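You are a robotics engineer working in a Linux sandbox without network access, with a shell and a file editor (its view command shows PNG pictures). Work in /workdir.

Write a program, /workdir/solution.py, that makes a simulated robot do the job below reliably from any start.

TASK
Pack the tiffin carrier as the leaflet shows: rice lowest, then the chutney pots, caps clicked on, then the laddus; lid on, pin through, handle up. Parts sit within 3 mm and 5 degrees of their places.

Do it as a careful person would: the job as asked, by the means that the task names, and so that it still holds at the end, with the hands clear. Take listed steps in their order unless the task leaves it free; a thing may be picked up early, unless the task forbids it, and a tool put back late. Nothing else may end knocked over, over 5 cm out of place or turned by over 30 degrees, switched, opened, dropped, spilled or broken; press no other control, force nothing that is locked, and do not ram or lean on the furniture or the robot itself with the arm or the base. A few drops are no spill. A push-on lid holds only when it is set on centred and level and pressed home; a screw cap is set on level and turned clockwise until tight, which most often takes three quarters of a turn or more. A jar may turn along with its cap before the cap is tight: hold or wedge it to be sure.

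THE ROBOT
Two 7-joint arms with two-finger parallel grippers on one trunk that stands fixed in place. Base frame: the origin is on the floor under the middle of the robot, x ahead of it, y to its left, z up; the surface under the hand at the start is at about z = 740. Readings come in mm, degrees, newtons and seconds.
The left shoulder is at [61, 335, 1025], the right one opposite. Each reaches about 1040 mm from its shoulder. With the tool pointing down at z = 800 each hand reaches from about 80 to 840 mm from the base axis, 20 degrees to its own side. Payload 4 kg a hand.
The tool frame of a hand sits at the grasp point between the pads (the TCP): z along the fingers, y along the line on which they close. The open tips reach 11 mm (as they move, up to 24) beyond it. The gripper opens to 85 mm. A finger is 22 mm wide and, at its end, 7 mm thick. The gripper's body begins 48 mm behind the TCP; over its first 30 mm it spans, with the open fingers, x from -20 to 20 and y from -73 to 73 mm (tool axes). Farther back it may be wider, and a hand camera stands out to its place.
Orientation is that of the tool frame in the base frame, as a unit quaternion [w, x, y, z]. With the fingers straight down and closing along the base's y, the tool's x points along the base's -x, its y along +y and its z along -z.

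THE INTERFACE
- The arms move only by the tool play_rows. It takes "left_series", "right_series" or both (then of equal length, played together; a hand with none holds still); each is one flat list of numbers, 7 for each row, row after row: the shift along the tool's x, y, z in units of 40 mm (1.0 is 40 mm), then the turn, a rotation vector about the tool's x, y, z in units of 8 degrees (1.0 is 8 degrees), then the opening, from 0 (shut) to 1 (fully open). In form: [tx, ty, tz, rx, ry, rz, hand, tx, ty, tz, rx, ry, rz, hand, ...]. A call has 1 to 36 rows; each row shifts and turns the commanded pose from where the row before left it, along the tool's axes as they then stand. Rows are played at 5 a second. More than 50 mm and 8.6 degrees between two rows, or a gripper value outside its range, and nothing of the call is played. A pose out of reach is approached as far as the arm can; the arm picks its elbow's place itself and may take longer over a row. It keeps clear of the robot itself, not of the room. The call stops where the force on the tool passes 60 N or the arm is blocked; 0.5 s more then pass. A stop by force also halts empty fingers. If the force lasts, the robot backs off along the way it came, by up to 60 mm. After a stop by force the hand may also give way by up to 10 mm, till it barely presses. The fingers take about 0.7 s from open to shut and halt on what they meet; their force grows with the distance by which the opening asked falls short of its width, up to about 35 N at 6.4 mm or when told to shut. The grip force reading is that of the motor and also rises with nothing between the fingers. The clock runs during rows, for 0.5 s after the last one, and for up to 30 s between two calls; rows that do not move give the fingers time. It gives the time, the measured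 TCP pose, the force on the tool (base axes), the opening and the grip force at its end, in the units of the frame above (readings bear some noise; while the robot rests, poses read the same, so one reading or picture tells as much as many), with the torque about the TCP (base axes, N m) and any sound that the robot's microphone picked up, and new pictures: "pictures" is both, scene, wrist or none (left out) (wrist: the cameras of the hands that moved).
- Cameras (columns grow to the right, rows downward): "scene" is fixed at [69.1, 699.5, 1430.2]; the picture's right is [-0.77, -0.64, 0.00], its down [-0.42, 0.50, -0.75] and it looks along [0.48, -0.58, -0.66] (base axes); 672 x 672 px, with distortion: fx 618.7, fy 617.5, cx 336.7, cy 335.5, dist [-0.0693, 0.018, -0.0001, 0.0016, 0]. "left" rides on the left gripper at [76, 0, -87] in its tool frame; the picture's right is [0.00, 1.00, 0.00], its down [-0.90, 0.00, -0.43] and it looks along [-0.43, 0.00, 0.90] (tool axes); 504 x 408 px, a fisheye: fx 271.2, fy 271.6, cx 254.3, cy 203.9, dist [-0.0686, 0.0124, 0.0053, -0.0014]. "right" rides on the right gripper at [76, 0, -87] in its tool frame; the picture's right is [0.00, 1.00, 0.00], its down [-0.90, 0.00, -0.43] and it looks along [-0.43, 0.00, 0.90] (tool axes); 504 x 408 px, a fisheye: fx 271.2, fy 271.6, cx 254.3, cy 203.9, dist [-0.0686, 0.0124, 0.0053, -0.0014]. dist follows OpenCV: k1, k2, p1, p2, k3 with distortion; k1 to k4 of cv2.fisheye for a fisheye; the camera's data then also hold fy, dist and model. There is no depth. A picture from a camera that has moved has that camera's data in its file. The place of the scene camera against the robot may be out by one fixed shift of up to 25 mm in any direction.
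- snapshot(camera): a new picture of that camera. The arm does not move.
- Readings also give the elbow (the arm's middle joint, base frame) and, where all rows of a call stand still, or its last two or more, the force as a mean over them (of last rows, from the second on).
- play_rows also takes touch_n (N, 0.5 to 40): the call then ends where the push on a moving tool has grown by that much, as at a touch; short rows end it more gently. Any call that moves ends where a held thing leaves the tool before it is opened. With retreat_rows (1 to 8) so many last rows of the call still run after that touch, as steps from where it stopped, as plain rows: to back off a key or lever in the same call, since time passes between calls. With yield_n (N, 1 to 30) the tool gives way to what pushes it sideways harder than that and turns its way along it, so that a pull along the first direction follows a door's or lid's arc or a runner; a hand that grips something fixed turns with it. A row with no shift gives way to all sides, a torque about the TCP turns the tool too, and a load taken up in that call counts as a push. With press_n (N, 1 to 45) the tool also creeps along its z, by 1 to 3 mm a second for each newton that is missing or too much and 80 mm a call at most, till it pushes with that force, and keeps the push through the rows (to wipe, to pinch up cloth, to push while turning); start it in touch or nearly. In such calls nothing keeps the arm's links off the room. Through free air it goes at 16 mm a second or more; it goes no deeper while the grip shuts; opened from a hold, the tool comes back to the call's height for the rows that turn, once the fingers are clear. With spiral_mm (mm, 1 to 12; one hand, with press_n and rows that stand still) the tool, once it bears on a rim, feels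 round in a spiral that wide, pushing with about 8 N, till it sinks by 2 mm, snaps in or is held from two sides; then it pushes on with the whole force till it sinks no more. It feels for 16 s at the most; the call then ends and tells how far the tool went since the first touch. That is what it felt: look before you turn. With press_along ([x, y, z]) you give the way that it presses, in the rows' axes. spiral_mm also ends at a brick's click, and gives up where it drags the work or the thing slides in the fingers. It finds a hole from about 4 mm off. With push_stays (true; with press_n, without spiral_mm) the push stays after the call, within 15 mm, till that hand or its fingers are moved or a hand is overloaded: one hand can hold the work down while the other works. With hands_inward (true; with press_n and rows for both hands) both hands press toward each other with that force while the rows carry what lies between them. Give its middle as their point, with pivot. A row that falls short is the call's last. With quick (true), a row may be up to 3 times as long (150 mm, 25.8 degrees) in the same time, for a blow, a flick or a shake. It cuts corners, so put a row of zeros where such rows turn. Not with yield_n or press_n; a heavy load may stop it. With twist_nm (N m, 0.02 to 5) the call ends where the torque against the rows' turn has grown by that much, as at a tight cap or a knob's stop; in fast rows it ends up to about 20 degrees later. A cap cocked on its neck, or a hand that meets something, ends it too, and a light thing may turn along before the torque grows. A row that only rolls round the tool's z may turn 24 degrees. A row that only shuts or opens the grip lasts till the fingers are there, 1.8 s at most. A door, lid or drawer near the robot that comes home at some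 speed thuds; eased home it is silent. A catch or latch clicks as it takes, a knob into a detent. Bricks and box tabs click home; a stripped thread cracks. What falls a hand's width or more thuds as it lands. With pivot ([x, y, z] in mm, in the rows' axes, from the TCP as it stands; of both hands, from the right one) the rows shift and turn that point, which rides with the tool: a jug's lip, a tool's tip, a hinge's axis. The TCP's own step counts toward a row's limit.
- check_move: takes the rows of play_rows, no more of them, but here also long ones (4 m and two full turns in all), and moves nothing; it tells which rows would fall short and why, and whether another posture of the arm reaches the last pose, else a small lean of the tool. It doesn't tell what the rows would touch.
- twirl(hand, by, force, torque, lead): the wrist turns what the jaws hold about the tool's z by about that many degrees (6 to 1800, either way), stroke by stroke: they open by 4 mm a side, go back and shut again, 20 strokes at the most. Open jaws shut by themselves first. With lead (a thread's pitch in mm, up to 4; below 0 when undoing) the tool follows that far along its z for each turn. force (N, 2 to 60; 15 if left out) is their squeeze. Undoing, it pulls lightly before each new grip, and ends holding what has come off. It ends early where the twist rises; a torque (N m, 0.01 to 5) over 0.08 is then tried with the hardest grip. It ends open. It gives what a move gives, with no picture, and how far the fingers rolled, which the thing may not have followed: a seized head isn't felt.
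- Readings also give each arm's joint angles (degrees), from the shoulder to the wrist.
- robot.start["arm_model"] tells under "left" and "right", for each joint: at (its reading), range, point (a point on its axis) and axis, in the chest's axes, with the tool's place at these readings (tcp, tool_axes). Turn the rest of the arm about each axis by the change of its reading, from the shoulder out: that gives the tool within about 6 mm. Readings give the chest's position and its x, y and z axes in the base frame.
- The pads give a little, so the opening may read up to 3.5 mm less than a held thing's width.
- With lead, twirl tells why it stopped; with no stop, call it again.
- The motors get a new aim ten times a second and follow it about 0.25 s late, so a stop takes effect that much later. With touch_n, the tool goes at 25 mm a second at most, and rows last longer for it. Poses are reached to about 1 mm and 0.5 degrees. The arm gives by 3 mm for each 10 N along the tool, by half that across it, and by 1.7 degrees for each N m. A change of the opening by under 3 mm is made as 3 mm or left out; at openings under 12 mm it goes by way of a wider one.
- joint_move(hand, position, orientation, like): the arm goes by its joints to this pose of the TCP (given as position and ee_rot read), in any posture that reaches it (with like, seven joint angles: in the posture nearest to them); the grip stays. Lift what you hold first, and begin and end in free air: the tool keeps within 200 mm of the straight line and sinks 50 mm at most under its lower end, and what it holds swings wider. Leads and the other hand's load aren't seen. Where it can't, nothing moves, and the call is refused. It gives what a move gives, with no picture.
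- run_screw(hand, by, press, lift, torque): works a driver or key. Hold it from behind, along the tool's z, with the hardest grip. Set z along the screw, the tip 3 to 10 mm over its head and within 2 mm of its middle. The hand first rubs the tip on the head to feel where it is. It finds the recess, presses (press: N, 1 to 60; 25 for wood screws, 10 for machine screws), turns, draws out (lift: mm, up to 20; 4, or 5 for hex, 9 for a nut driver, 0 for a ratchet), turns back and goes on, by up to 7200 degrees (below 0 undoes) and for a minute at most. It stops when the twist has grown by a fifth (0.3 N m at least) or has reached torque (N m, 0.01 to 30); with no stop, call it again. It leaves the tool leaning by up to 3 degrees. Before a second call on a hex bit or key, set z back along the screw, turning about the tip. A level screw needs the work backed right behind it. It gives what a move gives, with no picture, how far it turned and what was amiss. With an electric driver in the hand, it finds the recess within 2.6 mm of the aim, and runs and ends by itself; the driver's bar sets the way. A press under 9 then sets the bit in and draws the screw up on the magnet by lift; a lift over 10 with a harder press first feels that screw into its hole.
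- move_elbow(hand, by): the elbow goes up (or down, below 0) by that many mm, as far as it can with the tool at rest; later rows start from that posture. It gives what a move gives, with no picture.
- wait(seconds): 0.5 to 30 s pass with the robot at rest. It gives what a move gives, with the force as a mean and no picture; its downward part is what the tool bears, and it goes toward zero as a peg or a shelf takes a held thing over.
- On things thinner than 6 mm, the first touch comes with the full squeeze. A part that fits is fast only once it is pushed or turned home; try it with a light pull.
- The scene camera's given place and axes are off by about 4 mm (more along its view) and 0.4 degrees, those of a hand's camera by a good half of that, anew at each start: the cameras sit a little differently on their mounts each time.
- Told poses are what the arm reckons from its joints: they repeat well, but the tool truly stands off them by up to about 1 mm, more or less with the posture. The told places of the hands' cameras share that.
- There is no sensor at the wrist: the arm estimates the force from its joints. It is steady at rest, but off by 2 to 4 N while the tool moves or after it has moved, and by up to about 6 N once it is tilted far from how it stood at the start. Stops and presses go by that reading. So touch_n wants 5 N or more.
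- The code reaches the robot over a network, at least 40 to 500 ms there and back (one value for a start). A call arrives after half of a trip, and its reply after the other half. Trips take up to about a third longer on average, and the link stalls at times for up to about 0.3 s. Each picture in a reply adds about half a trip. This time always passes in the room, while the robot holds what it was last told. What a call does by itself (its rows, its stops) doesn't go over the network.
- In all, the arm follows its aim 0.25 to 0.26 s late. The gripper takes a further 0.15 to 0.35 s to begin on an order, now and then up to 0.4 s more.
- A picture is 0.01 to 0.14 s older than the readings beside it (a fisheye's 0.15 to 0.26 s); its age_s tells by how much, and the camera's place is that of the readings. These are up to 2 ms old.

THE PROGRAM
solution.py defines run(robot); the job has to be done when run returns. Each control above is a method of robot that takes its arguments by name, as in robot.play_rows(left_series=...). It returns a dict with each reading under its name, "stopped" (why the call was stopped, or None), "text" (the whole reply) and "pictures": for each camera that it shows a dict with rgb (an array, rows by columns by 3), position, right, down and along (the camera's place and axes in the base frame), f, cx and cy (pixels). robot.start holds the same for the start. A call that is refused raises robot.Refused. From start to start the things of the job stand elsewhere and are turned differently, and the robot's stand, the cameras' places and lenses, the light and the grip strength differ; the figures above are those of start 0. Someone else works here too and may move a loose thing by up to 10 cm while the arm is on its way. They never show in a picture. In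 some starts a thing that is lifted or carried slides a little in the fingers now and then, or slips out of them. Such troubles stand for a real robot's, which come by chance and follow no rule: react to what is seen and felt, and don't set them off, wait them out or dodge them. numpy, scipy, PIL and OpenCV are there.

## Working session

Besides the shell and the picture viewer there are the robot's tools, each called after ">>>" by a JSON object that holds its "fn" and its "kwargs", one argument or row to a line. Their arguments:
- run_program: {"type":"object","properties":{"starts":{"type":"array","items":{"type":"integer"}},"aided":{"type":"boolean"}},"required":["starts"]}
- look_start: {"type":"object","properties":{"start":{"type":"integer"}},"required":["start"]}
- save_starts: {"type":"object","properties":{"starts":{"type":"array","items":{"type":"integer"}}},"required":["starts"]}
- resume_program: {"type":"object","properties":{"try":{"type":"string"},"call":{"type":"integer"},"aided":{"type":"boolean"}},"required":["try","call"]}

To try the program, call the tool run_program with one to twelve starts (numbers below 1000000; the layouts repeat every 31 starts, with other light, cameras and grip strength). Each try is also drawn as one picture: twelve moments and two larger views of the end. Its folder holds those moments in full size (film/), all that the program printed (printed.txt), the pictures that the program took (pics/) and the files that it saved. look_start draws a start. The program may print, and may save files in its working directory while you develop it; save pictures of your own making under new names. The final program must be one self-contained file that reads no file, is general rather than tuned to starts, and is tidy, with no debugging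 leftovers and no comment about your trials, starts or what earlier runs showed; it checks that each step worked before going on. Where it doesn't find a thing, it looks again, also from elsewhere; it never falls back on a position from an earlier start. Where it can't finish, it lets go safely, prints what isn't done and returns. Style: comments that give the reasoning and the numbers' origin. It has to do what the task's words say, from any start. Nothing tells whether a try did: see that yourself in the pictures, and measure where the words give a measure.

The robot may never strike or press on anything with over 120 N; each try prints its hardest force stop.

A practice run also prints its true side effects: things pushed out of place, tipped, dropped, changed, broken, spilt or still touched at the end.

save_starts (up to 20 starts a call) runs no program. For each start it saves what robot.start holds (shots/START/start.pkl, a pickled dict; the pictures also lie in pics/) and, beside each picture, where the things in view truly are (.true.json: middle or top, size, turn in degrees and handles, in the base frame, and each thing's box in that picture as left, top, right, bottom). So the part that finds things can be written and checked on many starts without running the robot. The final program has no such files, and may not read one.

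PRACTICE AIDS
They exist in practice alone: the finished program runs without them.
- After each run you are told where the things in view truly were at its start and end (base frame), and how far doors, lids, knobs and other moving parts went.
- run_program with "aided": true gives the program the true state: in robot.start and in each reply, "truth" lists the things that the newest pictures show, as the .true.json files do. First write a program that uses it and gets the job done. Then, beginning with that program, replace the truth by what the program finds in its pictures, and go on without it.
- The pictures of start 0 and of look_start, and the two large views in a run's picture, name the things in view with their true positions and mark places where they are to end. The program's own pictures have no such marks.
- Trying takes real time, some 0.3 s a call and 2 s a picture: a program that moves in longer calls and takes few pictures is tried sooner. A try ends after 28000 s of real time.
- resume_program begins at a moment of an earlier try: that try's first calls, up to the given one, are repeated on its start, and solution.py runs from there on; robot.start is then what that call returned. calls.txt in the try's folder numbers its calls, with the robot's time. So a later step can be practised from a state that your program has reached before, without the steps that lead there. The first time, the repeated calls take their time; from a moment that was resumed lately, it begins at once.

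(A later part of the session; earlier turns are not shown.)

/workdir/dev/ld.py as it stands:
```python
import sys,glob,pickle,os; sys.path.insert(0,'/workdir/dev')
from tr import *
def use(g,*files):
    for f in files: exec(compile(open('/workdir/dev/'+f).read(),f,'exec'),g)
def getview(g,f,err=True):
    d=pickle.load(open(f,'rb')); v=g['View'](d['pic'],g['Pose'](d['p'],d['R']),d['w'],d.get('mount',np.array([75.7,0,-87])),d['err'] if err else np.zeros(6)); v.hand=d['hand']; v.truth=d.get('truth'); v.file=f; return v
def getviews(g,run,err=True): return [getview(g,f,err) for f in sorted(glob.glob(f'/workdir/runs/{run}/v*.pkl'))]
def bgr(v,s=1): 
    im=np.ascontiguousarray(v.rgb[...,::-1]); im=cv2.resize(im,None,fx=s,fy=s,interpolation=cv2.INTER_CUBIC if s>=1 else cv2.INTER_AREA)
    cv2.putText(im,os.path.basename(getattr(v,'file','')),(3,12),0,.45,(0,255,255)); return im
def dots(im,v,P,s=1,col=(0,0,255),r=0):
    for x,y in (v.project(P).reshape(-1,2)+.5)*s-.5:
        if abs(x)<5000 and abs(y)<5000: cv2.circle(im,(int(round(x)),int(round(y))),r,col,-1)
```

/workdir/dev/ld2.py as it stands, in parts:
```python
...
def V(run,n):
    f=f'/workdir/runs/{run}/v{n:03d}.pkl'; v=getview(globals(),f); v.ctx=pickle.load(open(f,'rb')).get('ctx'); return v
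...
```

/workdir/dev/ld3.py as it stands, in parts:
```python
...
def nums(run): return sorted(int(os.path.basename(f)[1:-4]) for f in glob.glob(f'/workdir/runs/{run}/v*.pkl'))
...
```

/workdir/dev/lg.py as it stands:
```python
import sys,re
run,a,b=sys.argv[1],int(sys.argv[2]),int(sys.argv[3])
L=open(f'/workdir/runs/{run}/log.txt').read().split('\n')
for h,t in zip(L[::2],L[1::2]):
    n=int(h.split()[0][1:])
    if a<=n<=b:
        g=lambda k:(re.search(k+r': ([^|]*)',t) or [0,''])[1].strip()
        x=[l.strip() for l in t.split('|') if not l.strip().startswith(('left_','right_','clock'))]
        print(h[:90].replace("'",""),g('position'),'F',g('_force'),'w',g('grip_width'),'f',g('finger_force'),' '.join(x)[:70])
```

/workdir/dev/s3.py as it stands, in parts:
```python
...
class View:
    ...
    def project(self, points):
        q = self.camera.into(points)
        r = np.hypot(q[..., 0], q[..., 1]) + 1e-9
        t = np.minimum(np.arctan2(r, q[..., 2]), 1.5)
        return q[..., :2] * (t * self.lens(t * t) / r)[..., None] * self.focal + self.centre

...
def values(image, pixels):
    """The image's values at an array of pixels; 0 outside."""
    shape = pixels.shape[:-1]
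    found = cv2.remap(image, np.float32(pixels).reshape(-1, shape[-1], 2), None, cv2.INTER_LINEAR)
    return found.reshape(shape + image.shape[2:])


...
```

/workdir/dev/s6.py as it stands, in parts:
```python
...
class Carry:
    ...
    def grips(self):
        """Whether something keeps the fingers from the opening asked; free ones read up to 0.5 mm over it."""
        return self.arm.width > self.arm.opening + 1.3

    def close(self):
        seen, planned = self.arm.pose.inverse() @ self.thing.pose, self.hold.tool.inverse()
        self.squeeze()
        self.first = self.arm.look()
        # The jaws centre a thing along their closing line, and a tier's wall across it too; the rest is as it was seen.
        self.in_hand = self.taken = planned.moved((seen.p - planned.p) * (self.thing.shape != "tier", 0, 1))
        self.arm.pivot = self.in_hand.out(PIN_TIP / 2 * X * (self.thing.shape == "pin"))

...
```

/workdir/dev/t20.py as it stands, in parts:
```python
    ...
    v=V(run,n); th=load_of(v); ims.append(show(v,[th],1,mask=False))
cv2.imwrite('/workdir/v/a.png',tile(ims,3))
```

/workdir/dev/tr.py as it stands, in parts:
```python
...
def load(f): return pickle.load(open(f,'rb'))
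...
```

```bash
cd /workdir/dev; sed -n '301,$p' s6.py; cat dbg.py
```

```text
            self.active.park()
        self.active = arm
        return arm

    def sweep(self, arm, stations, skew):
        views = []
        for bearing, far, roll, lean in stations:
            pose = arm.station((bearing + skew) * arm.side, far + 2 * skew, arm.cruise + 20, roll * arm.side, lean)
            self.use(arm).travel(arm.drawn_in(pose), opening=FULL_OPENING)
            views.append(arm.look())
        return views

    def survey(self):
        """Finds all that is left to pack, looking again from other places if something is missing."""
        wanted = Counter(["frame"] + [step.name for step in STEPS[self.done:]])
        stacked = sum(KINDS[step.name].radius > 50 for step in STEPS[:self.done])
        for skew in (0, 9, -9):
            self.use(None)
            views = {arm: self.sweep(arm, SURVEY, skew) for arm in self.arms[::-1]}
            table = TableMap(sum(views.values(), []))
            for arm in self.arms:
                outer = [(62, far, 0, -20) for far in (600, 380)
                         if table.on_table[table.cells(arm.station(62 * arm.side, far, 0).p)]]
                views[arm] += self.sweep(arm, outer, skew)
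            if self.scene is None:
                errors = {arm: calibrate(views[arm]) for arm in self.arms}
                views = {arm: views[arm] for arm in self.arms if errors[arm] is not None}
            table = TableMap(sum(views.values(), []))
            things = find_things(table, wanted, stacked, self.scene.frame.raised if self.scene else FOLDED)
            missing = wanted - Counter(thing.name for thing in things)
            if not missing:
                break
        else:
            self.setbacks += 3
            raise Trouble("not found: " + ", ".join(missing))
        first, self.arms = self.scene is None, [arm for arm in self.arms if arm in views]
        self.scene = Scene(table, things, self.arms, self.setbacks)
        for arm in self.arms if first else ():
            error = calibrate(views[arm] + self.low_views(arm))
            arm.mount_error = errors[arm] if error is None else error
        self.use(None)

    def low_views(self, arm):
        """Two views from close over free table, which tell the camera's shift from its turn."""
        for spot in self.scene.free_poses(Thing("tier", standing(Z)), arm):
            outward = spot.p - arm.shoulder
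            ways = [arm.ascent(arm.station(heading(outward), apart(spot.p, arm.shoulder), TABLE + 110, roll))
                    for roll in (-90, 90)]
            if all(arm.ease(way[0]) > 1 and clearance(arm.balls(way[0], FULL_OPENING), self.scene.obstacles()) > 19
                   for way in ways):
                return [self.use(arm).travel(*way[::-1]) or arm.look() for way in ways]
        return []

    def overview(self, arm, attempt=0):
        """A picture from above the frame, with an upright on either side and the fingers out of the way."""
        frame = self.scene.frame
        poses = [arm.viewpoint(frame.pose.p, pointing_down(frame.pose.yaw + yaw, lean))
                 for lean in (-20, -10, 0, 10) for yaw in (270, 90, 240, 300, 60, 120)]
        misses = [apart(pose.out(arm.mount), frame.pose.p) + 999 * (arm.ease(pose) < -1) for pose in poses]
        self.use(arm).travel(poses[np.argsort(np.maximum(misses, 30), kind="stable")[attempt]], opening=FULL_OPENING)
        view = arm.look()
        if self.done == len(STEPS):
            frame.find_handle(view)
        if not frame.refit([view], 6):
            raise Trouble("the frame is no longer where it was")
        return view

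    def take(self, stand):
        self.use(stand.arm)
        self.carry = Carry(self.scene, stand)
        self.carry.take()
        return self.carry

    def set_aside(self, thing, kept=(), then=None):
        way = self.scene.way_aside(thing, kept, then)
        if way:
            self.take(way[0]).leave(way[1])
        return bool(way)

    def lay_pin_flat(self, pin):
        arm = self.use(min(self.arms, key=lambda a: apart(a.shoulder, pin.pose.p)))
        R = pointing_down(heading(arm.shoulder - pin.pose.p), -20)
        # Its height shows only in views from both sides.
        pin.locate([arm.travel(arm.viewpoint(pin.pose.out((80, side, 0)), R)) or arm.look() for side in (-110, 110, 0)])
        if not (self.set_aside(pin, then=len(STEPS) - 1) or self.set_aside(pin)):
            raise Trouble("the pin can't be reached")

    def prepare(self):
        """Lays the pin flat, and puts the empty frame where the hands can work in it."""
        scene = self.scene
        if self.done == 0 and not scene.suits(scene.frame.pose, 0, 1.5):
            scene.goal = scene.frame_goal(0)
        for pin in [t for t in scene.loose if t.shape == "pin" and not t.is_flat]:
            self.lay_pin_flat(pin)
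        while scene.goal:
            for thing in scene.in_the_way(scene.goal.p):
                if not self.set_aside(thing):
                    raise Trouble(f"the {thing.name} is in the way")
            take, leave = scene.frame_way(scene.goal)
            self.take(take).leave(leave)
            self.overview(take.arm)
            if abs(wrap(leave.pose.yaw - scene.goal.yaw)) < 1:
                scene.goal = None

    def plan(self):
        """A stand and a fitting for the step. A thing out of reach or hemmed in is first put elsewhere."""
        scene = self.scene
        for _ in range(4):
            things = [t for t in scene.loose if t.name == STEPS[self.done].name]
            things.sort(key=lambda t: apart(t.pose.p, scene.frame.pose.p), reverse=True)
            way = scene.direct_way(self.done, [(t, t.pose) for t in things])
            if way:
                return way
            others = sorted((t for t in scene.loose if t not in things),
                            key=lambda t: apart(t.pose.p, things[0].pose.p) - t.kind.radius)
            if not (any(self.set_aside(t, then=self.done) for t in things)
                    or any(self.set_aside(t, kept=[np.array([(*things[0].pose.p, 130)])]) for t in others[:3])):
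                break
        raise Trouble(f"the {STEPS[self.done].name} can't be brought to its place")

    def step(self):
        stand, fitting = self.plan()
        thing, frame, place = stand.thing, self.scene.frame, STEPS[self.done].place
        if thing.shape == "pin":
            self.overview(stand.arm)
        carry, slot = self.take(stand), round(heading(place))
        # The aim lies halfway between the leaflet's place in the frame and that in the tier below.
        carry.aim = place + self.offset / 2 * (thing.shape != "pin")
        if thing.shape == "pin":
            carry.thread(fitting)
        else:
            carry.pack(fitting, self.layer[slot] if thing.shape == "cap" else None)
        frame.stack(frame.stacked + (thing.kind.radius > 50))
        for attempt in range(3):
            view = self.overview(carry.arm, attempt)
            if carry.inspect(frame, view):
                break
        else:
            raise Trouble(f"the {thing.name} is not at its place")
        self.done += 1
        self.scene.loose.remove(thing)
        self.scene.fresh, self.setbacks, self.scene.setbacks = False, 0, 0
        # A tier or the lid hides all that came before, and the hand can't get at it under what comes after.
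        self.layer = {s: c for s, c in self.layer.items() if max(c.thing.kind.radius, thing.kind.radius) < 50}
        self.layer[slot] = carry
        self.true_up(view)

    def true_up(self, view):
        """Nudges the uppermost things to their places; a hand that packs one may also have brushed the next."""
        frame = self.scene.frame

        def excess(carry):
            # A pot shifts again under its cap. Of the 3 mm allowed, half is left for the picture's error.
            return apart(carry.seen, carry.aim) - (2.5 if carry.thing.shape == "pot" else 1.5)

        for nudges_left in range(4, -1, -1):
            worst = max((c for c in self.layer.values() if c.inspect(frame, view)), key=excess, default=None)
            if worst and worst.thing.kind.radius > 50:
                self.offset = flat(worst.seen)
            if not (worst and excess(worst) > 0 and nudges_left):
                return
            self.use(worst.arm)
            worst.nudge(frame)
            view = self.overview(worst.arm)

    def raise_handle(self):
        """Swings the handle up to its stop by its grip, until a picture shows it there."""
        frame = self.scene.frame
        arm, R = next(handle_ways(self.arms, frame.pose), (None, None))
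        if arm is None:
            raise Trouble("the handle can't be reached")
        for each in self.arms:
            each.cruise = TABLE + HINGE_Z + HANDLE_REACH + 45
        for _ in range(4):
            self.overview(arm)
            if frame.raised > RAISED - 3:
                self.finished = True
                return self.use(None)
            arc = [handle_grasp(frame.pose, R, raised) for raised in np.arange(frame.raised, RAISED + 2.5, 2.5)]
            arm.travel(*arm.ascent(arc[0])[:2:-1], opening=30)
            try:
                if not arm.feel(arc[0], 5):
                    arm.grip(11.5)  # lightly, so that the grip can roll between the pads
                    arm.play(arc, still=2)
            except Slip as slip:
                print(slip)
            finally:
                arm.grip(30)
                arm.move(arm.pose.moved(-20 * arm.pose.R[:, 2]), step=10)
        raise Trouble("the handle does not stay up")

    def put_down(self):
        """Frees the hand, on free table if there is any."""
        carry, scene = self.carry, self.scene
        if carry is None or carry.in_hand is None:
            return
        kept = [np.array([(*scene.frame.pose.p, 250)])]  # the frame may have been moved by 100 mm
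        for _ in range(4):
            if not carry.grips():
                break
            stand = carry.thing is not scene.frame and scene.free_stand(carry.arm, carry.thing, carry.hold, carry.arm, kept)
            try:
                return carry.leave(stand or carry.source)
            except Trouble as trouble:
                print(trouble)
                kept.append(np.array([(*(stand or carry.source).pose.p, 80)]))
        else:
            carry.arm.feel(carry.arm.pose.lifted_to(TABLE), 5)
        carry.release()

    def run(self):
        for arm in self.arms:
            arm.park()
        while not self.finished and self.setbacks < 7:
            try:
                self.put_down()
                self.survey()
                self.prepare()
                while self.done < len(STEPS):
                    self.step()
                self.raise_handle()
            except Trouble as trouble:
                print(trouble)
                self.setbacks += 1
        self.put_down()
        self.use(None)


def run(robot):
    job = Job(robot)
    try:
        job.run()
    except Trouble as trouble:
        print(trouble)
    if not job.finished:
        print("Not done:", ", ".join([step.name for step in STEPS[job.done:]] + ["handle"]))


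# ======================= DEV ONLY
import pickle,time,traceback
np.set_printoptions(precision=1,suppress=True,linewidth=200)
_N=[0]; _J=[None]; _T0=time.time()
def _w(*a):
    with open('dev.txt','a') as f: print(f"#{_N[0]}",*a,file=f)
_call=Rig.call
def _logged(self,control,**a):
    r=_call(self,control,**a); _N[0]+=1
    with open('log.txt','a') as f:
        h=[k[:-7] for k in a if k.endswith('series')]+[a.get('hand',a.get('camera'))]
        o='left' if h[0]=='right' else 'right'
        f.write(f"#{_N[0]} {control} { {k:(v if not k.endswith('series') else len(v)//7) for k,v in a.items()} }\n"+' | '.join(l for l in r['text'].split('\n') if not l.startswith((o,'chest')) and 'elbow:' not in l and 'joints allow' not in l)+'\n')
    if control!='snapshot':
        x=[l for l in r['text'].split('\n') if not l.startswith(('left_','right_','clock','chest')) and 'as was asked' not in l and 'joints allow' not in l and not(control=='move_elbow' and 'out of reach' in l)]
        if x: _w('TEXT',x)
    return r
Rig.call=_logged
_look=Arm.look
def _l(self):
    v=_look(self); v.tag=_N[0]; v.truth=self.rig.reading.get('truth')
    p=dict(self.rig.reading['pictures'][self.name]); j=_J[0]; c=j and j.carry
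    ctx=dict(done=j.done,frame=j.scene and (j.scene.frame.pose.p,j.scene.frame.pose.R,j.scene.frame.stacked),thing=c and c.thing.name,pose=c and (c.thing.pose.p,c.thing.pose.R),
             in_hand=c and c.in_hand and (c.in_hand.p,c.in_hand.R),who=[f.name for f in traceback.extract_stack()[-5:-1]]) if j else {}
    pickle.dump(dict(pic=p,p=v.tool.p,R=v.tool.R,w=v.width,err=self.mount_error,mount=self.mount,hand=self.name,truth=v.truth,ctx=ctx),open(f'v{_N[0]:03d}.pkl','wb'))
    return v
Arm.look=_l
_NAME={'frame':'tiffin frame','tier':'tiffin tier','lid':'tiffin lid','cap':'blue pot cap','pin':'locking pin','red pot':'chutney pot','green pot':'chutney pot','white pot':'chutney pot'}
def _mid(th): return th.pose.out((91.5,0,0)) if th.name=='pin' else th.pose.out(Z*{'frame':103.5,'laddu':19,'cap':5.5}.get(th.shape,th.kind.height/2))
def _err(th,T):
    c=_mid(th); t=min((t for t in T or [] if t['name']==_NAME.get(th.name,th.name)),key=lambda t:np.linalg.norm(t['centre']-c),default=None)
    if t is None: return '-'
    s=f"e{c-t['centre']}"
    if th.name=='frame': s+=f"/{wrap(th.pose.yaw-t['yaw']):.1f}d"
    if th.name=='pin': s+=f"/{wrap(th.pose.yaw+180-t['yaw']):.1f}d"
    elif t.get('tilt'): s+=f" tilt{t['tilt']}"
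    return s
_fit=Thing.fit
def _f(self,views,fr):
    p=self.pose; ok=_fit(self,views,fr)
    if len(views)==1 and not any(f.name=='check_around' for f in traceback.extract_stack()) or (len(views)==1 and not ok):
        _w(f"  fit {self.name} h{views[0].tool.p[2]-TABLE:.0f} s{self.strength:.2f} d{self.pose.p-p.p}",_err(self,getattr(views[0],'truth',None)),'' if ok else 'FAIL')
    return ok
Thing.fit=_f
def _wrap(cls,name,after=None):
    g=getattr(cls,name)
    def h(self,*a,**k):
        rig=_J[0].rig
        if not after: _w(name,getattr(getattr(self,'thing',None),'name',''),f"t={rig.reading['clock']:.0f}")
        r=g(self,*a,**k)
        if after: _w('  '+name,after(self,a,r))
        return r
    setattr(cls,name,h)
for _n in('leave','pack','thread','nudge'): _wrap(Carry,_n)
for _n in('survey','raise_handle','put_down'): _wrap(Job,_n)
_tk=Carry.take
def _t(self):
    R=(self.source.pose@self.hold.tool).R
    _w('take',self.thing.name,self.arm.name,self.source.pose.p[:2],f"lean{angle_between(R[:,2],-Z):.0f}",'slant'*self.source.slant,f"t={self.arm.rig.reading['clock']:.0f} real={time.time()-_T0:.0f}"); _tk(self)
Carry.take=_t
_wrap(Carry,'close',lambda s,a,r:f"w{s.arm.width} f{s.arm.read('finger_force')} off{s.in_hand.p-s.hold.tool.inverse().p}")
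_wrap(Carry,'set_down',lambda s,a,r:f"{s.arm.pose.p-a[0].p} {'' if r else 'EARLY'}")
_wrap(Frame,'tipping',lambda s,a,r:f"{r:.1f} F{_J[0].active.read('force')@s.pose.R} pin {_pinrel(a[0].truth,s)}")
_wrap(Frame,'find_handle',lambda s,a,r:f"{s.raised}")
def _pinrel(T,fr):
    p=[t for t in T or [] if t['name']=='locking pin']; F=[t for t in T or [] if t['name']=='tiffin frame']
    if not p: return ''
    if F: P=standing(at_height(F[0]['centre'],TABLE),F[0]['yaw'])
    else: P=fr.pose
    return f"{P.into(p[0]['centre'])} yaw{wrap(p[0]['yaw']-P.yaw):.1f} tilt{p[0].get('tilt')} ftilt{F and F[0].get('tilt')}"
_wrap(Carry,'look',lambda s,a,r:f"load {_err(s.thing,r.truth)} w{s.arm.width} slid{difference(s.in_hand,s.taken):.1f}"+(f" head{s.head_end(r)-s.head_end(s.first)}" if s.thing.shape=='pin' else ''))
def _packed(s,a,r):
    T=s.arm.rig.reading.get('truth') or []; F=[t for t in T if t['name']=='tiffin frame']; j=_J[0]
    if not hasattr(s,'num'): s.num=j.done
    st=STEPS[s.num]
    if not r: return f'{st.name} NOT SEEN'
    _R[s.num]=f"{st.name[:3]}~{apart(s.seen,st.place):.1f}"
    if not F: return f"seen{(s.seen-st.place)[:2]} {st.name}"
    F=standing(at_height(F[0]['centre'],TABLE),F[0]['yaw'])
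    t=min((t for t in T if t['name']==_NAME.get(st.name,st.name)),key=lambda t:np.linalg.norm(t['centre']-F.out(st.place+Z*15)),default=None)
    if t is None: return 'none'
    e=F.into(t['centre'])-st.place*(st.name!='pin'); _R[s.num]=f"{st.name[:3]}{np.hypot(*e[:2]):.1f}"+(f"t{t['tilt']}" if t.get('tilt') and st.name!='pin' else '')
    return f"{s.num} seen{(s.seen-st.place)[:2]} TRUE {st.name} off{e[:2]} foot{t['foot_top_z'][0]-TABLE-st.place[2]:.1f} tilt{t.get('tilt')}"
_R={}
_wrap(Carry,'inspect',_packed)
_wrap(Job,'overview',lambda s,a,r:f"cam{s.scene.frame.pose.into(r.camera.p)} yaw{wrap(yaw_and_tilt(r.tool.R)[0]-s.scene.frame.pose.yaw):.0f} lean{angle_between(r.tool.R[:,2],-Z):.0f}")
_ji=Job.__init__
def _i(self,robot): _J[0]=self; _ji(self,robot)
Job.__init__=_i
_ti=Trouble.__init__
def _tt(self,*a): _w('TROUBLE',[f.name for f in traceback.extract_stack()[-6:-2]],_J[0].active and f'h{_J[0].active.pose.p[2]-TABLE:.0f}',*a); Exception.__init__(self,*a)
Trouble.__init__=_tt
_run=run
def run(robot):
    try: _run(robot)
    finally: print(' '.join(_R.values()),f"real {time.time()-_T0:.0f}s")
```

```bash
cd /workdir/runs; cut -c1-170 027_start30/dev.txt | grep -v "^#[0-9]* *fit\|load e\|overview\|close w\|set_down\|tipping" | awk '/inspect/{k=$3; last[k]=$0; next} {print}' | tail -42; tail -2 027_start30/printed.txt; cut -c1-170 027_start30/dev.txt | grep inspect | tail -22
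```

```text
#155 pack red pot t=514
#169 take white pot left [ 555.1 -160.9] lean15  t=557 real=966
#178 pack white pot t=580
#191 take cap left [444.1  62. ] lean6  t=614 real=1018
#200 pack cap t=636
#210 TEXT ['heard: snap']
#223 take cap right [ 672.5 -397.1] lean15  t=701 real=1110
#232 pack cap t=722
#242 TEXT ['heard: snap']
#253 take cap right [ 531.3 -262. ] lean15  t=773 real=1192
#263 pack cap t=798
#274 TEXT ['heard: snap']
#285 nudge cap t=850
#298 take tier left [710.3 235.1] lean0  t=932 real=1747
#307 pack tier t=953
#321 take laddu right [ 444.2 -387. ] lean20  t=996 real=1803
#332 pack laddu t=1019
#344 take laddu right [ 573.  -354.6] lean20  t=1048 real=1846
#354 pack laddu t=1072
#366 take laddu right [ 436.1 -311. ] lean20  t=1102 real=1890
#376 pack laddu t=1126
#388 take laddu right [ 672.6 -250.4] lean11  t=1156 real=1929
#397 pack laddu t=1178
#411 take lid left [449.4 407.6] lean0  t=1222 real=1975
#420 pack lid t=1243
#432 TROUBLE ['run', 'run', 'run', 'step'] h280 the pin can't be brought to its place
#432 put_down  t=1271
#432 survey  t=1271
#464 TROUBLE ['run', 'run', 'run', 'step'] None the pin can't be brought to its place
#464 put_down  t=1369
#464 survey  t=1369
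#494 TROUBLE ['run', 'run', 'run', 'step'] None the pin can't be brought to its place
#494 put_down  t=1454
#494 survey  t=1454
#524 take pin right [ 873.2 -103.3] lean25  t=1540 real=2215
#533 leave pin t=1563
#546 take pin right [ 546. -205.] lean30  t=1604 real=2269
#555 thread pin t=1628
#575 raise_handle  t=1677
#577   find_handle -10.0
#586   find_handle 89.0
#588 put_down  t=1724
the pin can't be brought to its place
ric1.4 tie2.2 gre1.2 red2.4 whi1.0 cap1.6 cap2.4 cap1.0 tie1.4 lad0.9 lad1.6 lad1.3 lad1.4 lid2.8 pin0.0 real 2400s
#296   inspect 6 seen[-1.5  1.3] TRUE cap off[-1.1  2.2] foot0.0 tilt0
#296   inspect 7 seen[-0.6  0.8] TRUE cap off[-0.3  1. ] foot0.0 tilt0
#319   inspect 8 seen[-0.4  0.4] TRUE tier off[-0.8  1.2] foot0.4 tilt0
#319   inspect 8 seen[-0.4  0.4] TRUE tier off[-0.8  1.2] foot0.4 tilt0
#344   inspect 9 seen[-1.2 -0.2] TRUE laddu off[-0.2  0.9] foot0.0 tilt0
#344   inspect 9 seen[-1.2 -0. ] TRUE laddu off[-0.2  0.9] foot0.0 tilt0
#366   inspect 10 seen[0.4 0.6] TRUE laddu off[0.5 1.6] foot0.0 tilt0
#366   inspect 9 seen[-0.9 -0.2] TRUE laddu off[-0.2  0.9] foot0.0 tilt0
#366   inspect 10 seen[0.3 0.8] TRUE laddu off[0.5 1.6] foot0.0 tilt0
#388   inspect 11 seen[-0.1  0.5] TRUE laddu off[-0.4  1.3] foot0.0 tilt0
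#388   inspect 9 seen[-0.9  0.1] TRUE laddu off[-0.2  0.9] foot0.0 tilt0
#388   inspect 10 seen[0.4 0.8] TRUE laddu off[0.5 1.6] foot0.0 tilt0
#388   inspect 11 seen[-0.1  0.6] TRUE laddu off[-0.4  1.3] foot0.0 tilt0
#409   inspect 12 seen[-0.3  0.2] TRUE laddu off[0.1 1.4] foot0.0 tilt0
#409   inspect 9 seen[-1.2  0.2] TRUE laddu off[-0.2  0.9] foot0.0 tilt0
#409   inspect 10 seen[0.2 0.5] TRUE laddu off[0.5 1.6] foot0.0 tilt0
#409   inspect 11 seen[-0.4  0.7] TRUE laddu off[-0.4  1.3] foot0.0 tilt0
#409   inspect 12 seen[-0.4  0.3] TRUE laddu off[0.1 1.4] foot0.0 tilt0
#432   inspect 13 seen[-1.   1.4] TRUE lid off[-1.6  2.3] foot0.4 tilt0
#432   inspect 13 seen[-1.   1.4] TRUE lid off[-1.6  2.3] foot0.4 tilt0
#575   inspect 14 seen[-0.8  0. ] TRUE pin off[0. 0.] foot-12.5 tilt108
#575   inspect 14 seen[-0.8  0. ] TRUE pin off[0. 0.] foot-12.5 tilt108
```

```bash
cd /workdir/runs; for s in 0 8 9 10 25 26; do echo == $s; grep "TROUBLE\|TEXT" 027_start$s/dev.txt | grep -v "heard: snap" | cut -c1-170; tail -1 027_start$s/dev.txt | cut -c1-100; done
```

```text
== 0
#96 TEXT ['heard: thud', 'stopped in row 10 (right hand): the held thing left the tool; the commanded pose is now the measured one']
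#96 TROUBLE ['take', '_t', 'take', 'rise'] h238 the right arm was stopped in row 10 (right hand): the held thing left the tool
#192 TROUBLE ['run', 'step', 'take', '_t'] h36 the red pot is no longer where it was
#369 TROUBLE ['run', 'step', 'h', 'pack'] h131 the cap has slid in the fingers
#503 TROUBLE ['h', 'pack', 'sight_frame', 'h'] h280 the laddu has left the hand
#504 TEXT ['heard: thud']
#596 TROUBLE ['run', 'run', 'run', 'h'] h300 not found: laddu
#688 TROUBLE ['run', 'run', 'run', 'h'] h300 not found: laddu
#688 put_down  t=1868
== 8
#51 TROUBLE ['prepare', 'take', '_t', 'take'] h276 the frame is no longer where it was
#368 TEXT ['heard: thud', 'stopped in row 9 (right hand): the held thing left the tool; the commanded pose is now the measured one']
#368 TROUBLE ['take', '_t', 'take', 'rise'] h208 the right arm was stopped in row 9 (right hand): the held thing left the tool
#634 put_down  t=1875
== 9
#288 TEXT ['heard: snap']
== 10
#287   set_down [-0.8  0.1  0.4] 
== 25
#286 TEXT ['heard: snap']
== 26
#79 TEXT ['stopped in row 8 (right hand): the held thing left the tool; the commanded pose is now the measured one']
#79 TROUBLE ['take', '_t', 'take', 'rise'] h195 the right arm was stopped in row 8 (right hand): the held thing left the tool
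#223 TROUBLE ['step', 'h', 'pack', 'sight_frame'] h281 the white pot has slid in the fingers
#272 TROUBLE ['run', 'step', 'take', '_t'] h36 the white pot is no longer where it was
#273 survey  t=804
```

```bash
cd /workdir/runs; sed -n '/^#490/,/^#504 survey/p' 027_start0/dev.txt | cut -c1-150; cd ../dev; python lg.py 027_start0 495 504 | cut -c1-420; cat ld2.py | head -30; cat ld3.py
```

```text
#490 take laddu right [ 575.  -358.6] lean20  t=1360 real=2126
#492   fit laddu h280 s0.65 d[ 1.1 -0.3  0. ] e[ 1.1 -1.9  0. ] 
#494   fit laddu h94 s0.65 d[-0.3  1.1  0. ] e[ 0.7 -0.8  0. ] 
#500   close w39.2 f6.8 off[0.4 0.  0.1]
#501 pack laddu t=1383
#503 TROUBLE ['h', 'pack', 'sight_frame', 'h'] h280 the laddu has left the hand
#503 put_down  t=1387
#504 TEXT ['heard: thud']
#504 survey  t=1389
#495 play_rows {right_series: 16, touch_n: 6} [576.0, -352.4, 773.8] F [-0.3, 3.1, 1.7] w 60.4 f 0.0 
#496 snapshot {camera: right}  F  w  f  taken
#497 play_rows {right_series: 3} [576.1, -352.3, 774.1] F [0.9, 0.8, 0.7] w 39.6 f 5.0 
#498 play_rows {right_series: 3} [576.1, -352.3, 774.1] F [0.9, 0.8, 0.7] w 43.6 f 0.1 
#499 play_rows {right_series: 3} [576.1, -352.2, 774.2] F [0.7, 0.8, 0.9] w 39.2 f 6.8 
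#500 snapshot {camera: right}  F  w  f  taken
#501 play_rows {right_series: 14} [575.5, -352.6, 1019.8] F [-0.1, 1.9, -0.6] w 39.2 f 6.5 
#502 play_rows {right_series: 16} [503.3, 45.4, 1019.5] F [1.4, 1.0, 0.3] w 38.4 f 3.9 
#503 snapshot {camera: right}  F  w  f  taken
#504 play_rows {right_series: 3} [503.2, 45.3, 1019.7] F [1.3, 1.0, 0.5] w 46.0 f 0.1 heard: thud
from t9 import *
use(globals(),'s2.py','s5.py','s6.py')
def V(run,n):
    f=f'/workdir/runs/{run}/v{n:03d}.pkl'; v=getview(globals(),f); v.ctx=pickle.load(open(f,'rb')).get('ctx'); return v
def tfind(v,name,near):
    return min((t for t in v.truth if t['name']==NAME.get(name,name)),key=lambda t:np.linalg.norm(np.array(t['centre'])-near),default=None)
def tframe(v,stacked):
    t=tfind(v,'frame',0*Z); return Frame('frame',standing(at_height(t['centre'],TABLE),t['yaw']),stacked)
def load_of(v):
    c=v.ctx; return (Pin if c['thing']=='pin' else Thing)(c['thing'],v.tool@Pose(*c['in_hand']))
def hide(v,th):
    foot=th.underside()[:,:3]*1.05; v.hide(th.pose.out(np.vstack([foot,foot+th.kind.height*Z])))
def show(v,things,s=2,mask=True):
    im=bgr(v,s)
    if mask: im=np.uint8(im*(0.55+0.45*cv2.resize(v.shown,None,fx=s,fy=s))[...,None])
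    for th,col in zip(things,((0,0,255),(0,255,255),(255,0,255),(255,255,0))*4): dots(im,v,contour(th.outline,th.pose,v.camera.p)[0],s,col,1 if s>1.4 else 0)
    return im
from ld2 import *
import glob,os
class Bot:
    start={'chest position':[0,0,1024.5],'arm_model':{h:{'point':[[61,335*k,-128],[60,330*k,0]]} for h,k in(('left',1),('right',-1))}}
def nums(run): return sorted(int(os.path.basename(f)[1:-4]) for f in glob.glob(f'/workdir/runs/{run}/v*.pkl'))
def survey_views(run,a,b):
    vs=[V(run,n) for n in nums(run) if a<=n<=b]
    return [v for v in vs if 'sweep' in v.ctx['who']]
def rig():
    r=Rig(Bot)
    for a in r.arms: a.mount=np.array([76,0,-87.])
    return r
```

View /workdir/runs/027_start8/film.png

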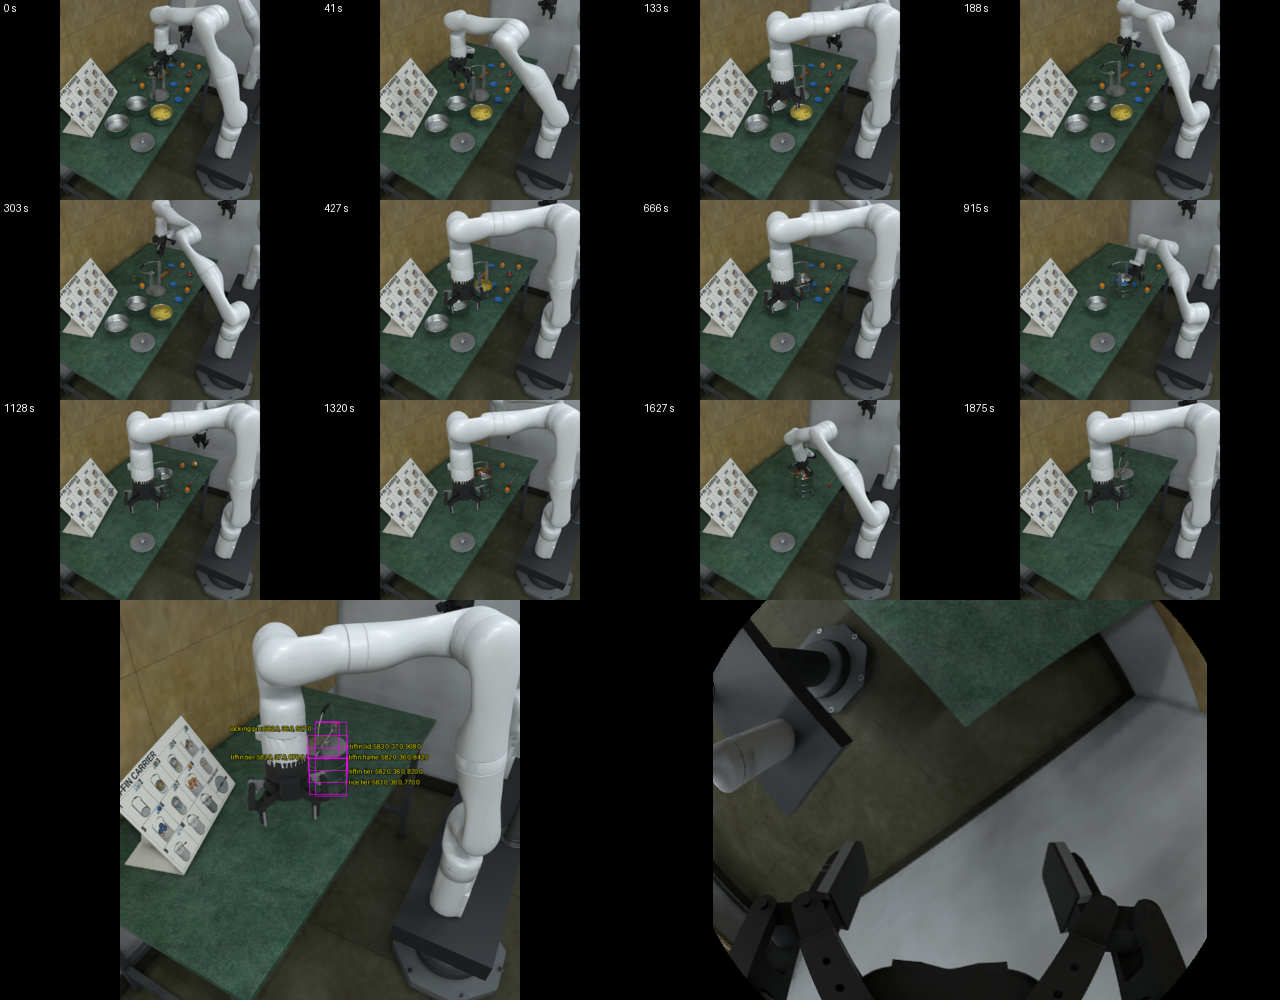

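```bash
cd /workdir/runs
for d in 023_* 024_* 025_* 027_*; do [ -f $d/dev.txt ] && awk -v d=$d '/ take /{t=$3" "$4} /TROUBLE.*(left the tool|left the hand)/{print d, $1, t, $0}' $d/dev.txt | sed 's/\[.*\]//; s/the right arm was stopped//; s/the left arm was stopped//' | cut -c1-130; done; ls -d 02[3-7]_* | tr '\n' ' '; cat ../dev/t9.py | head -30
```

```text
023_start0 #252 red pot #252 TROUBLE : stopped in row 7 (right hand): the held thing left the tool; the commanded pose is now the 
023_start26 #96 rice tier #96 TROUBLE : stopped in row 8 (right hand): the held thing left the tool; the commanded pose is now the
024_start1 #227 red pot #227 TROUBLE : stopped in row 6 (right hand): the held thing left the tool; the commanded pose is now the 
024_start1 #464 cap right #464 TROUBLE : stopped in row 8 (right hand): the held thing left the tool; the commanded pose is now th
024_start1 #619 laddu right #619 TROUBLE : stopped in row 6 (right hand): the held thing left the tool; the commanded pose is now 
024_start2 #290 white pot #290 TROUBLE : stopped in row 7 (right hand): the held thing left the tool; the commanded pose is now th
024_start2 #506 laddu right #506 TROUBLE : stopped in row 3 (right hand): the held thing left the tool; the commanded pose is now 
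024_start26 #550 lid left #550 TROUBLE : stopped in row 6 (left hand): the held thing left the tool; the commanded pose is now the
024_start3 #497 laddu right #497 TROUBLE : stopped in row 3 (right hand): the held thing left the tool; the commanded pose is now 
024_start3 #498 laddu right #498 TROUBLE : stopped in row 14 (right hand): the held thing left the tool; the commanded pose is now
025_start1 #404 laddu right #404 TROUBLE : stopped in row 3 (right hand): the held thing left the tool; the commanded pose is now 
025_start1 #426 laddu right #426 TROUBLE : stopped in row 3 (right hand): the held thing left the tool; the commanded pose is now 
025_start1 #469 laddu right #469 TROUBLE : stopped in row 3 (right hand): the held thing left the tool; the commanded pose is now 
025_start1 #550 pin right #550 TROUBLE : stopped in row 19 (right hand): the held thing left the tool; the commanded pose is now t
025_start2 #520 laddu right #520 TROUBLE : stopped in row 1 (right hand): the held thing left the tool; the commanded pose is now 
025_start2 #690 pin right #690 TROUBLE : stopped in row 6 (right hand): the held thing left the tool; the commanded pose is now th
025_start3 #369 laddu right #369 TROUBLE : stopped in row 3 (right hand): the held thing left the tool; the commanded pose is now 
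025_start3 #390 laddu right #390 TROUBLE : stopped in row 3 (right hand): the held thing left the tool; the commanded pose is now 
025_start3 #411 laddu right #411 TROUBLE : stopped in row 3 (right hand): the held thing left the tool; the commanded pose is now 
025_start3 #455 laddu right #455 TROUBLE : stopped in row 3 (right hand): the held thing left the tool; the commanded pose is now 
025_start3 #502 laddu right #502 TROUBLE : stopped in row 3 (right hand): the held thing left the tool; the commanded pose is now 
025_start3 #517 laddu right #517 TROUBLE : stopped in row 3 (right hand): the held thing left the tool; the commanded pose is now 
025_start3 #518 laddu right #518 TROUBLE : stopped in row 5 (right hand): the held thing left the tool; the commanded pose is now 
025_start3 #699 pin right #699 TROUBLE : stopped in row 4 (right hand): the held thing left the tool; the commanded pose is now th
025_start5 #116 tier right #116 TROUBLE : stopped in row 6 (right hand): the held thing left the tool; the commanded pose is now t
025_start5 #299 cap right #299 TROUBLE : stopped in row 22 (right hand): the held thing left the tool; the commanded pose is now t
025_start5 #602 cap right #602 TROUBLE : stopped in row 8 (right hand): the held thing left the tool; the commanded pose is now th
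025_start5 #784 laddu right #784 TROUBLE : stopped in row 3 (right hand): the held thing left the tool; the commanded pose is now 
025_start5 #800 laddu right #800 TROUBLE : stopped in row 3 (right hand): the held thing left the tool; the commanded pose is now 
025_start5 #854 laddu left #854 TROUBLE : stopped in row 3 (left hand): the held thing left the tool; the commanded pose is now th
025_start5 #875 laddu left #875 TROUBLE : stopped in row 3 (left hand): the held thing left the tool; the commanded pose is now th
025_start5 #876 laddu left #876 TROUBLE : stopped in row 5 (left hand): the held thing left the tool; the commanded pose is now th
025_start6 #408 laddu right #408 TROUBLE : stopped in row 1 (right hand): the held thing left the tool; the commanded pose is now 
025_start6 #409 laddu right #409 TROUBLE : stopped in row 10 (right hand): the held thing left the tool; the commanded pose is now
025_start7 #160 green pot #160 TROUBLE : stopped in row 6 (right hand): the held thing left the tool; the commanded pose is now th
025_start7 #313 cap right #313 TROUBLE : stopped in row 2 (right hand): the held thing left the tool; the commanded pose is now th
025_start7 #536 laddu right #536 TROUBLE : stopped in row 3 (right hand): the held thing left the tool; the commanded pose is now 
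025_start7 #579 laddu right #579 TROUBLE : stopped in row 3 (right hand): the held thing left the tool; the commanded pose is now 
025_start7 #582 laddu right #582 TROUBLE : stopped in row 3 (right hand): the held thing left the tool; the commanded pose is now 
025_start7 #713 pin right #713 TROUBLE : stopped in row 6 (right hand): the held thing left the tool; the commanded pose is now th
025_start7 #781 pin right #781 TROUBLE : stopped in row 25 (right hand): the held thing left the tool; the commanded pose is now t
027_start0 #96 tier right #96 TROUBLE  h238  in row 10 (right hand): the held thing left the tool
027_start0 #503 laddu right #503 TROUBLE  h280 the laddu has left the hand
027_start26 #79 rice tier #79 TROUBLE  h195  in row 8 (right hand): the held thing left the tool
027_start8 #368 laddu right #368 TROUBLE  h208  in row 9 (right hand): the held thing left the tool
023_start0 023_start26 024_start1 024_start2 024_start26 024_start3 025_start1 025_start2 025_start3 025_start5 025_start6 025_start7 026_start2 026_start6 027_start0 027_start10 027_start13 027_start15 027_start18 027_start22 027_start25 027_start26 027_start30 027_start4 027_start8 027_start9 from ld import *
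use(globals(),'s1.py','s3.py','s4.py')
import time
np.set_printoptions(precision=1,suppress=True,linewidth=170)
NAME={'frame':'tiffin frame','tier':'tiffin tier','lid':'tiffin lid','cap':'blue pot cap','pin':'locking pin','red pot':'chutney pot','green pot':'chutney pot','white pot':'chutney pot'}
def tr_things(vs):
    out=[]
    for v in vs[::-1]:
        for t in v.truth or []:
            if not any(o['name']==t['name'] and apart(o['centre'],t['centre'])<5 for o in out): out.append(t)
    return out
def err(th,T):
    c=th.pose.out((91.5,0,0)) if th.name=='pin' else th.pose.p
    t=min((t for t in T if t['name']==NAME.get(th.name,th.name)),key=lambda t:apart(t['centre'],c),default=None)
    if t is None: return 'notruth'
    s=f"{apart(t['centre'],c):.1f}"
    if th.name=='frame': s+=f"/{wrap(th.pose.yaw-t['yaw']):.1f}d"
    if th.name=='pin': s+=f"/{wrap(th.pose.yaw+180-t['yaw']):.1f}d z{th.pose.p[2]-TABLE:.1f},{th.pose.out((195,0,0))[2]-TABLE:.1f} dz{c[2]-t['centre'][2]:.1f}"
    return s
def drawmap(m,things,fix):
    im=np.uint8(np.dstack([m.bare*160]*3)); P=lambda p:(int((p[1]+1150)/3),int(p[0]/3))
    for x,y,z,r in np.vstack([fix]+[t.posts() for t in things]): cv2.circle(im,P((x,y)),int(r/3),(255,int(min(255,z-740)),0),1)
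    return np.ascontiguousarray(im[::-1,::-1])
if __name__=='__main__':
  ims=[]
  for s in (2,11,13,17,10,22):
    vs=getviews(globals(),f'020_start{s}'); T=tr_things(vs)
    for h in('left','right'):
        w=[v for v in vs if v.hand==h]
        if calibrate(w[:-2]) is None: print('no cal',h)
```

```bash
cd /workdir/dev; cat > tl1.py <<'E'
import pickle,glob,os,numpy as np,json
out={}
for d in sorted(glob.glob('/workdir/runs/02[3-7]_*')):
    for f in sorted(glob.glob(d+'/v*.pkl')):
        D=pickle.load(open(f,'rb'))
        for t in D.get('truth') or []:
            if t['name']!='locking pin' and (t.get('tilt') or 0)>12 and t['name'] not in('leaflet',) and t['foot_top_z'][0]<790 and 'leaflet' not in t['name']:
                k=(os.path.basename(d),t['name'],tuple(int(round(c/6)*6) for c in t['centre'][:2]),t['tilt'])
                out.setdefault(k,[]).append((int(f[-7:-4]),t))
for k,v in out.items():
    if len(v)>2: print(k[0],k[1],v[0][1]['centre'],k[3],len(v),v[0][0],v[-1][0],v[0][1]['foot_top_z'],v[0][1].get('yaw'))
print(v[0][1])
pickle.dump(out,open('tilted.pkl','wb'))
E
python tl1.py; cat ld.py
```

```text
023_start0 chutney pot [558.0, -86.0, 755.0] 180 55 256 373 [740.0, 770.0] -88.0
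024_start3 laddu [344.0, -517.0, 18.0] 135 108 502 774 [-14.0, 51.0] -144.0
025_start5 laddu [126.0, 946.0, 19.0] 71 72 3 999 [-13.0, 52.0] 176.0
025_start5 blue pot cap [627.0, -195.0, 748.0] 174 24 304 377 [739.0, 757.0] -103.0
025_start5 blue pot cap [524.0, -518.0, 745.0] 180 16 439 475 [740.0, 751.0] 162.0
025_start5 blue pot cap [525.0, -522.0, 745.0] 180 15 527 562 [740.0, 751.0] 161.0
025_start6 laddu [624.0, -307.0, 759.0] 71 15 414 448 [729.0, 789.0] -140.0
027_start8 laddu [515.0, -403.0, 759.0] 71 16 373 409 [729.0, 789.0] -179.0
{'name': 'laddu', 'centre': [515.0, -403.0, 759.0], 'size': [41.0, 39.0, 39.0], 'yaw': -179.0, 'tilt': 71, 'foot_top_z': [729.0, 789.0]}
import sys,glob,pickle,os; sys.path.insert(0,'/workdir/dev')
from tr import *
def use(g,*files):
    for f in files: exec(compile(open('/workdir/dev/'+f).read(),f,'exec'),g)
def getview(g,f,err=True):
    d=pickle.load(open(f,'rb')); v=g['View'](d['pic'],g['Pose'](d['p'],d['R']),d['w'],d.get('mount',np.array([75.7,0,-87])),d['err'] if err else np.zeros(6)); v.hand=d['hand']; v.truth=d.get('truth'); v.file=f; return v
def getviews(g,run,err=True): return [getview(g,f,err) for f in sorted(glob.glob(f'/workdir/runs/{run}/v*.pkl'))]
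def bgr(v,s=1): 
    im=np.ascontiguousarray(v.rgb[...,::-1]); im=cv2.resize(im,None,fx=s,fy=s,interpolation=cv2.INTER_CUBIC if s>=1 else cv2.INTER_AREA)
    cv2.putText(im,os.path.basename(getattr(v,'file','')),(3,12),0,.45,(0,255,255)); return im
def dots(im,v,P,s=1,col=(0,0,255),r=0):
    for x,y in (v.project(P).reshape(-1,2)+.5)*s-.5:
        if abs(x)<5000 and abs(y)<5000: cv2.circle(im,(int(round(x)),int(round(y))),r,col,-1)
```

```bash
cd /workdir/dev; cat > tl2.py <<'E'
from ld2 import *
out=pickle.load(open('tilted.pkl','rb'))
rows=[]
for k,L in out.items():
    if len(L)<3 or L[0][1]['centre'][2]<700 or k[2]==(528,-522): continue
    vs=[]
    for n,t in L:
        v=V(k[0],n); c=np.array(t['centre']); px=v.project(c)
        if 25<px[0]<480 and 25<px[1]<330: vs.append((np.linalg.norm(v.camera.p-c),n,v,px))
    vs.sort(key=lambda a:a[0]); vs=vs[:4]+vs[4::3][:4]; r=[]
    for d,n,v,px in vs:
        h=40*271/d; M=np.float32([[75/h,0,75-px[0]*75/h],[0,75/h,75-px[1]*75/h]])
        im=cv2.warpAffine(np.ascontiguousarray(v.rgb[...,::-1]),M,(150,150),flags=cv2.INTER_CUBIC); cv2.putText(im,f'{n} d{d:.0f}',(2,12),0,.4,(0,255,255)); r.append(im)
    r+= [np.zeros((150,150,3),np.uint8)]*(8-len(r)); rows.append(np.hstack(r)); print(k)
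cv2.imwrite('/workdir/v/a.png',np.vstack(rows))
E
python tl2.py
```

```text
('023_start0', 'chutney pot', (558, -84), 180)
('025_start5', 'blue pot cap', (624, -192), 174)
('025_start5', 'blue pot cap', (522, -516), 180)
('025_start6', 'laddu', (624, -306), 71)
('027_start8', 'laddu', (516, -402), 71)
```

View /workdir/v/a.png

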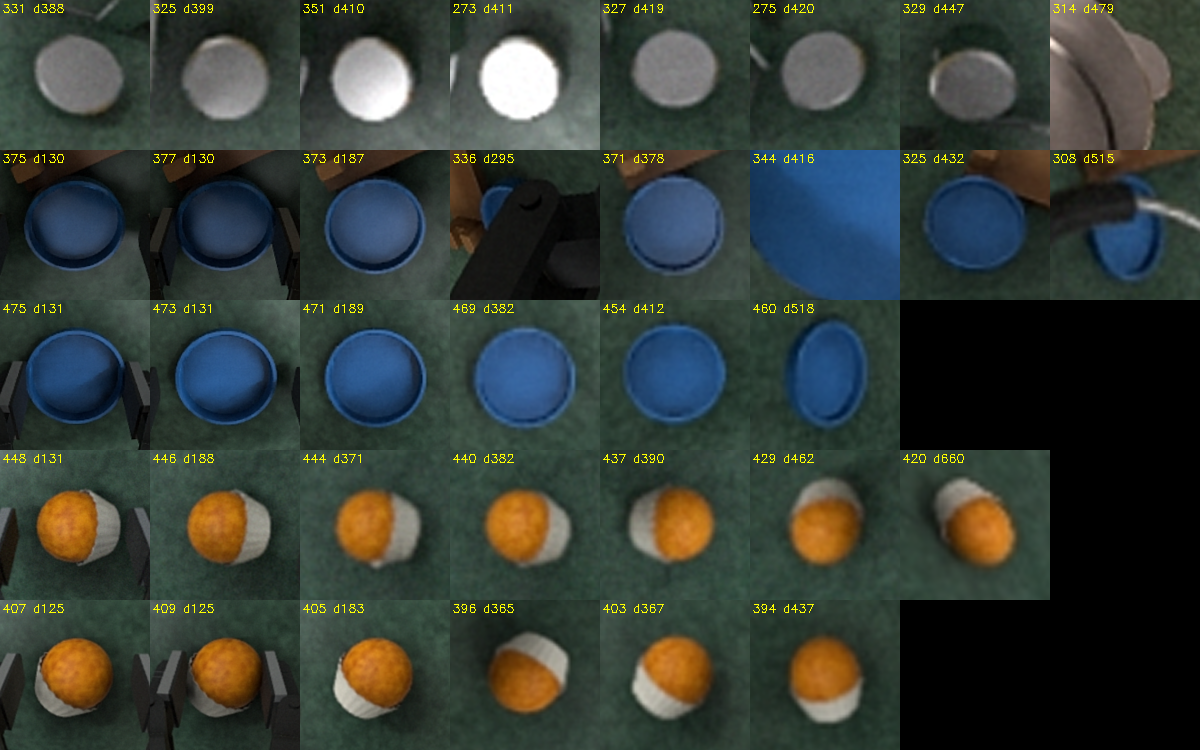

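```bash
cd /workdir/dev; cat > tl3.py <<'E'
from ld3 import *
rows=[]
def crop(v,c,n,half=40):
    d=np.linalg.norm(v.camera.p-c); px=v.project(c); h=half*271/d; M=np.float32([[75/h,0,75-px[0]*75/h],[0,75/h,75-px[1]*75/h]])
    im=cv2.warpAffine(np.ascontiguousarray(v.rgb[...,::-1]),M,(150,150),flags=cv2.INTER_CUBIC); cv2.putText(im,f'{n} d{d:.0f}',(2,12),0,.4,(0,255,255)); return im
if __name__=='__main__':
  R={}
  for run in('027_start8','027_start30','027_start9','027_start0'):
    seen={}
    for n in nums(run):
        D=pickle.load(open(f'/workdir/runs/{run}/v{n:03d}.pkl','rb')); c=D['ctx']
        if c['thing'] in('cap','laddu','white pot','red pot','green pot') and c['who'][-2]=='sight' and seen.get(c['thing'],0)<2:
            seen[c['thing']]=seen.get(c['thing'],0)+1
            R.setdefault(c['thing'],[]).append(crop(V(run,n),c['pose'][0]+12*Z,n))
  cv2.imwrite('/workdir/v/a.png',np.vstack([np.hstack((r+[np.zeros((150,150,3),np.uint8)]*8)[:8]) for r in R.values()]))
E
python tl3.py
```

```text
Traceback (most recent call last):
  File "/workdir/dev/tl3.py", line 15, in <module>
    cv2.imwrite('/workdir/v/a.png',np.vstack([np.hstack((r+[np.zeros((150,150,3),np.uint8)]*8)[:8]) for r in R.values()]))
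                                   ~~~~~~~~~^^^^^^^^^^^^^^^^^^^^^^^^^^^^^^^^^^^^^^^^^^^^^^^^^^^^^^^^^^^^^^^^^^^^^^^^^^^^^
ValueError: need at least one array to concatenate
```

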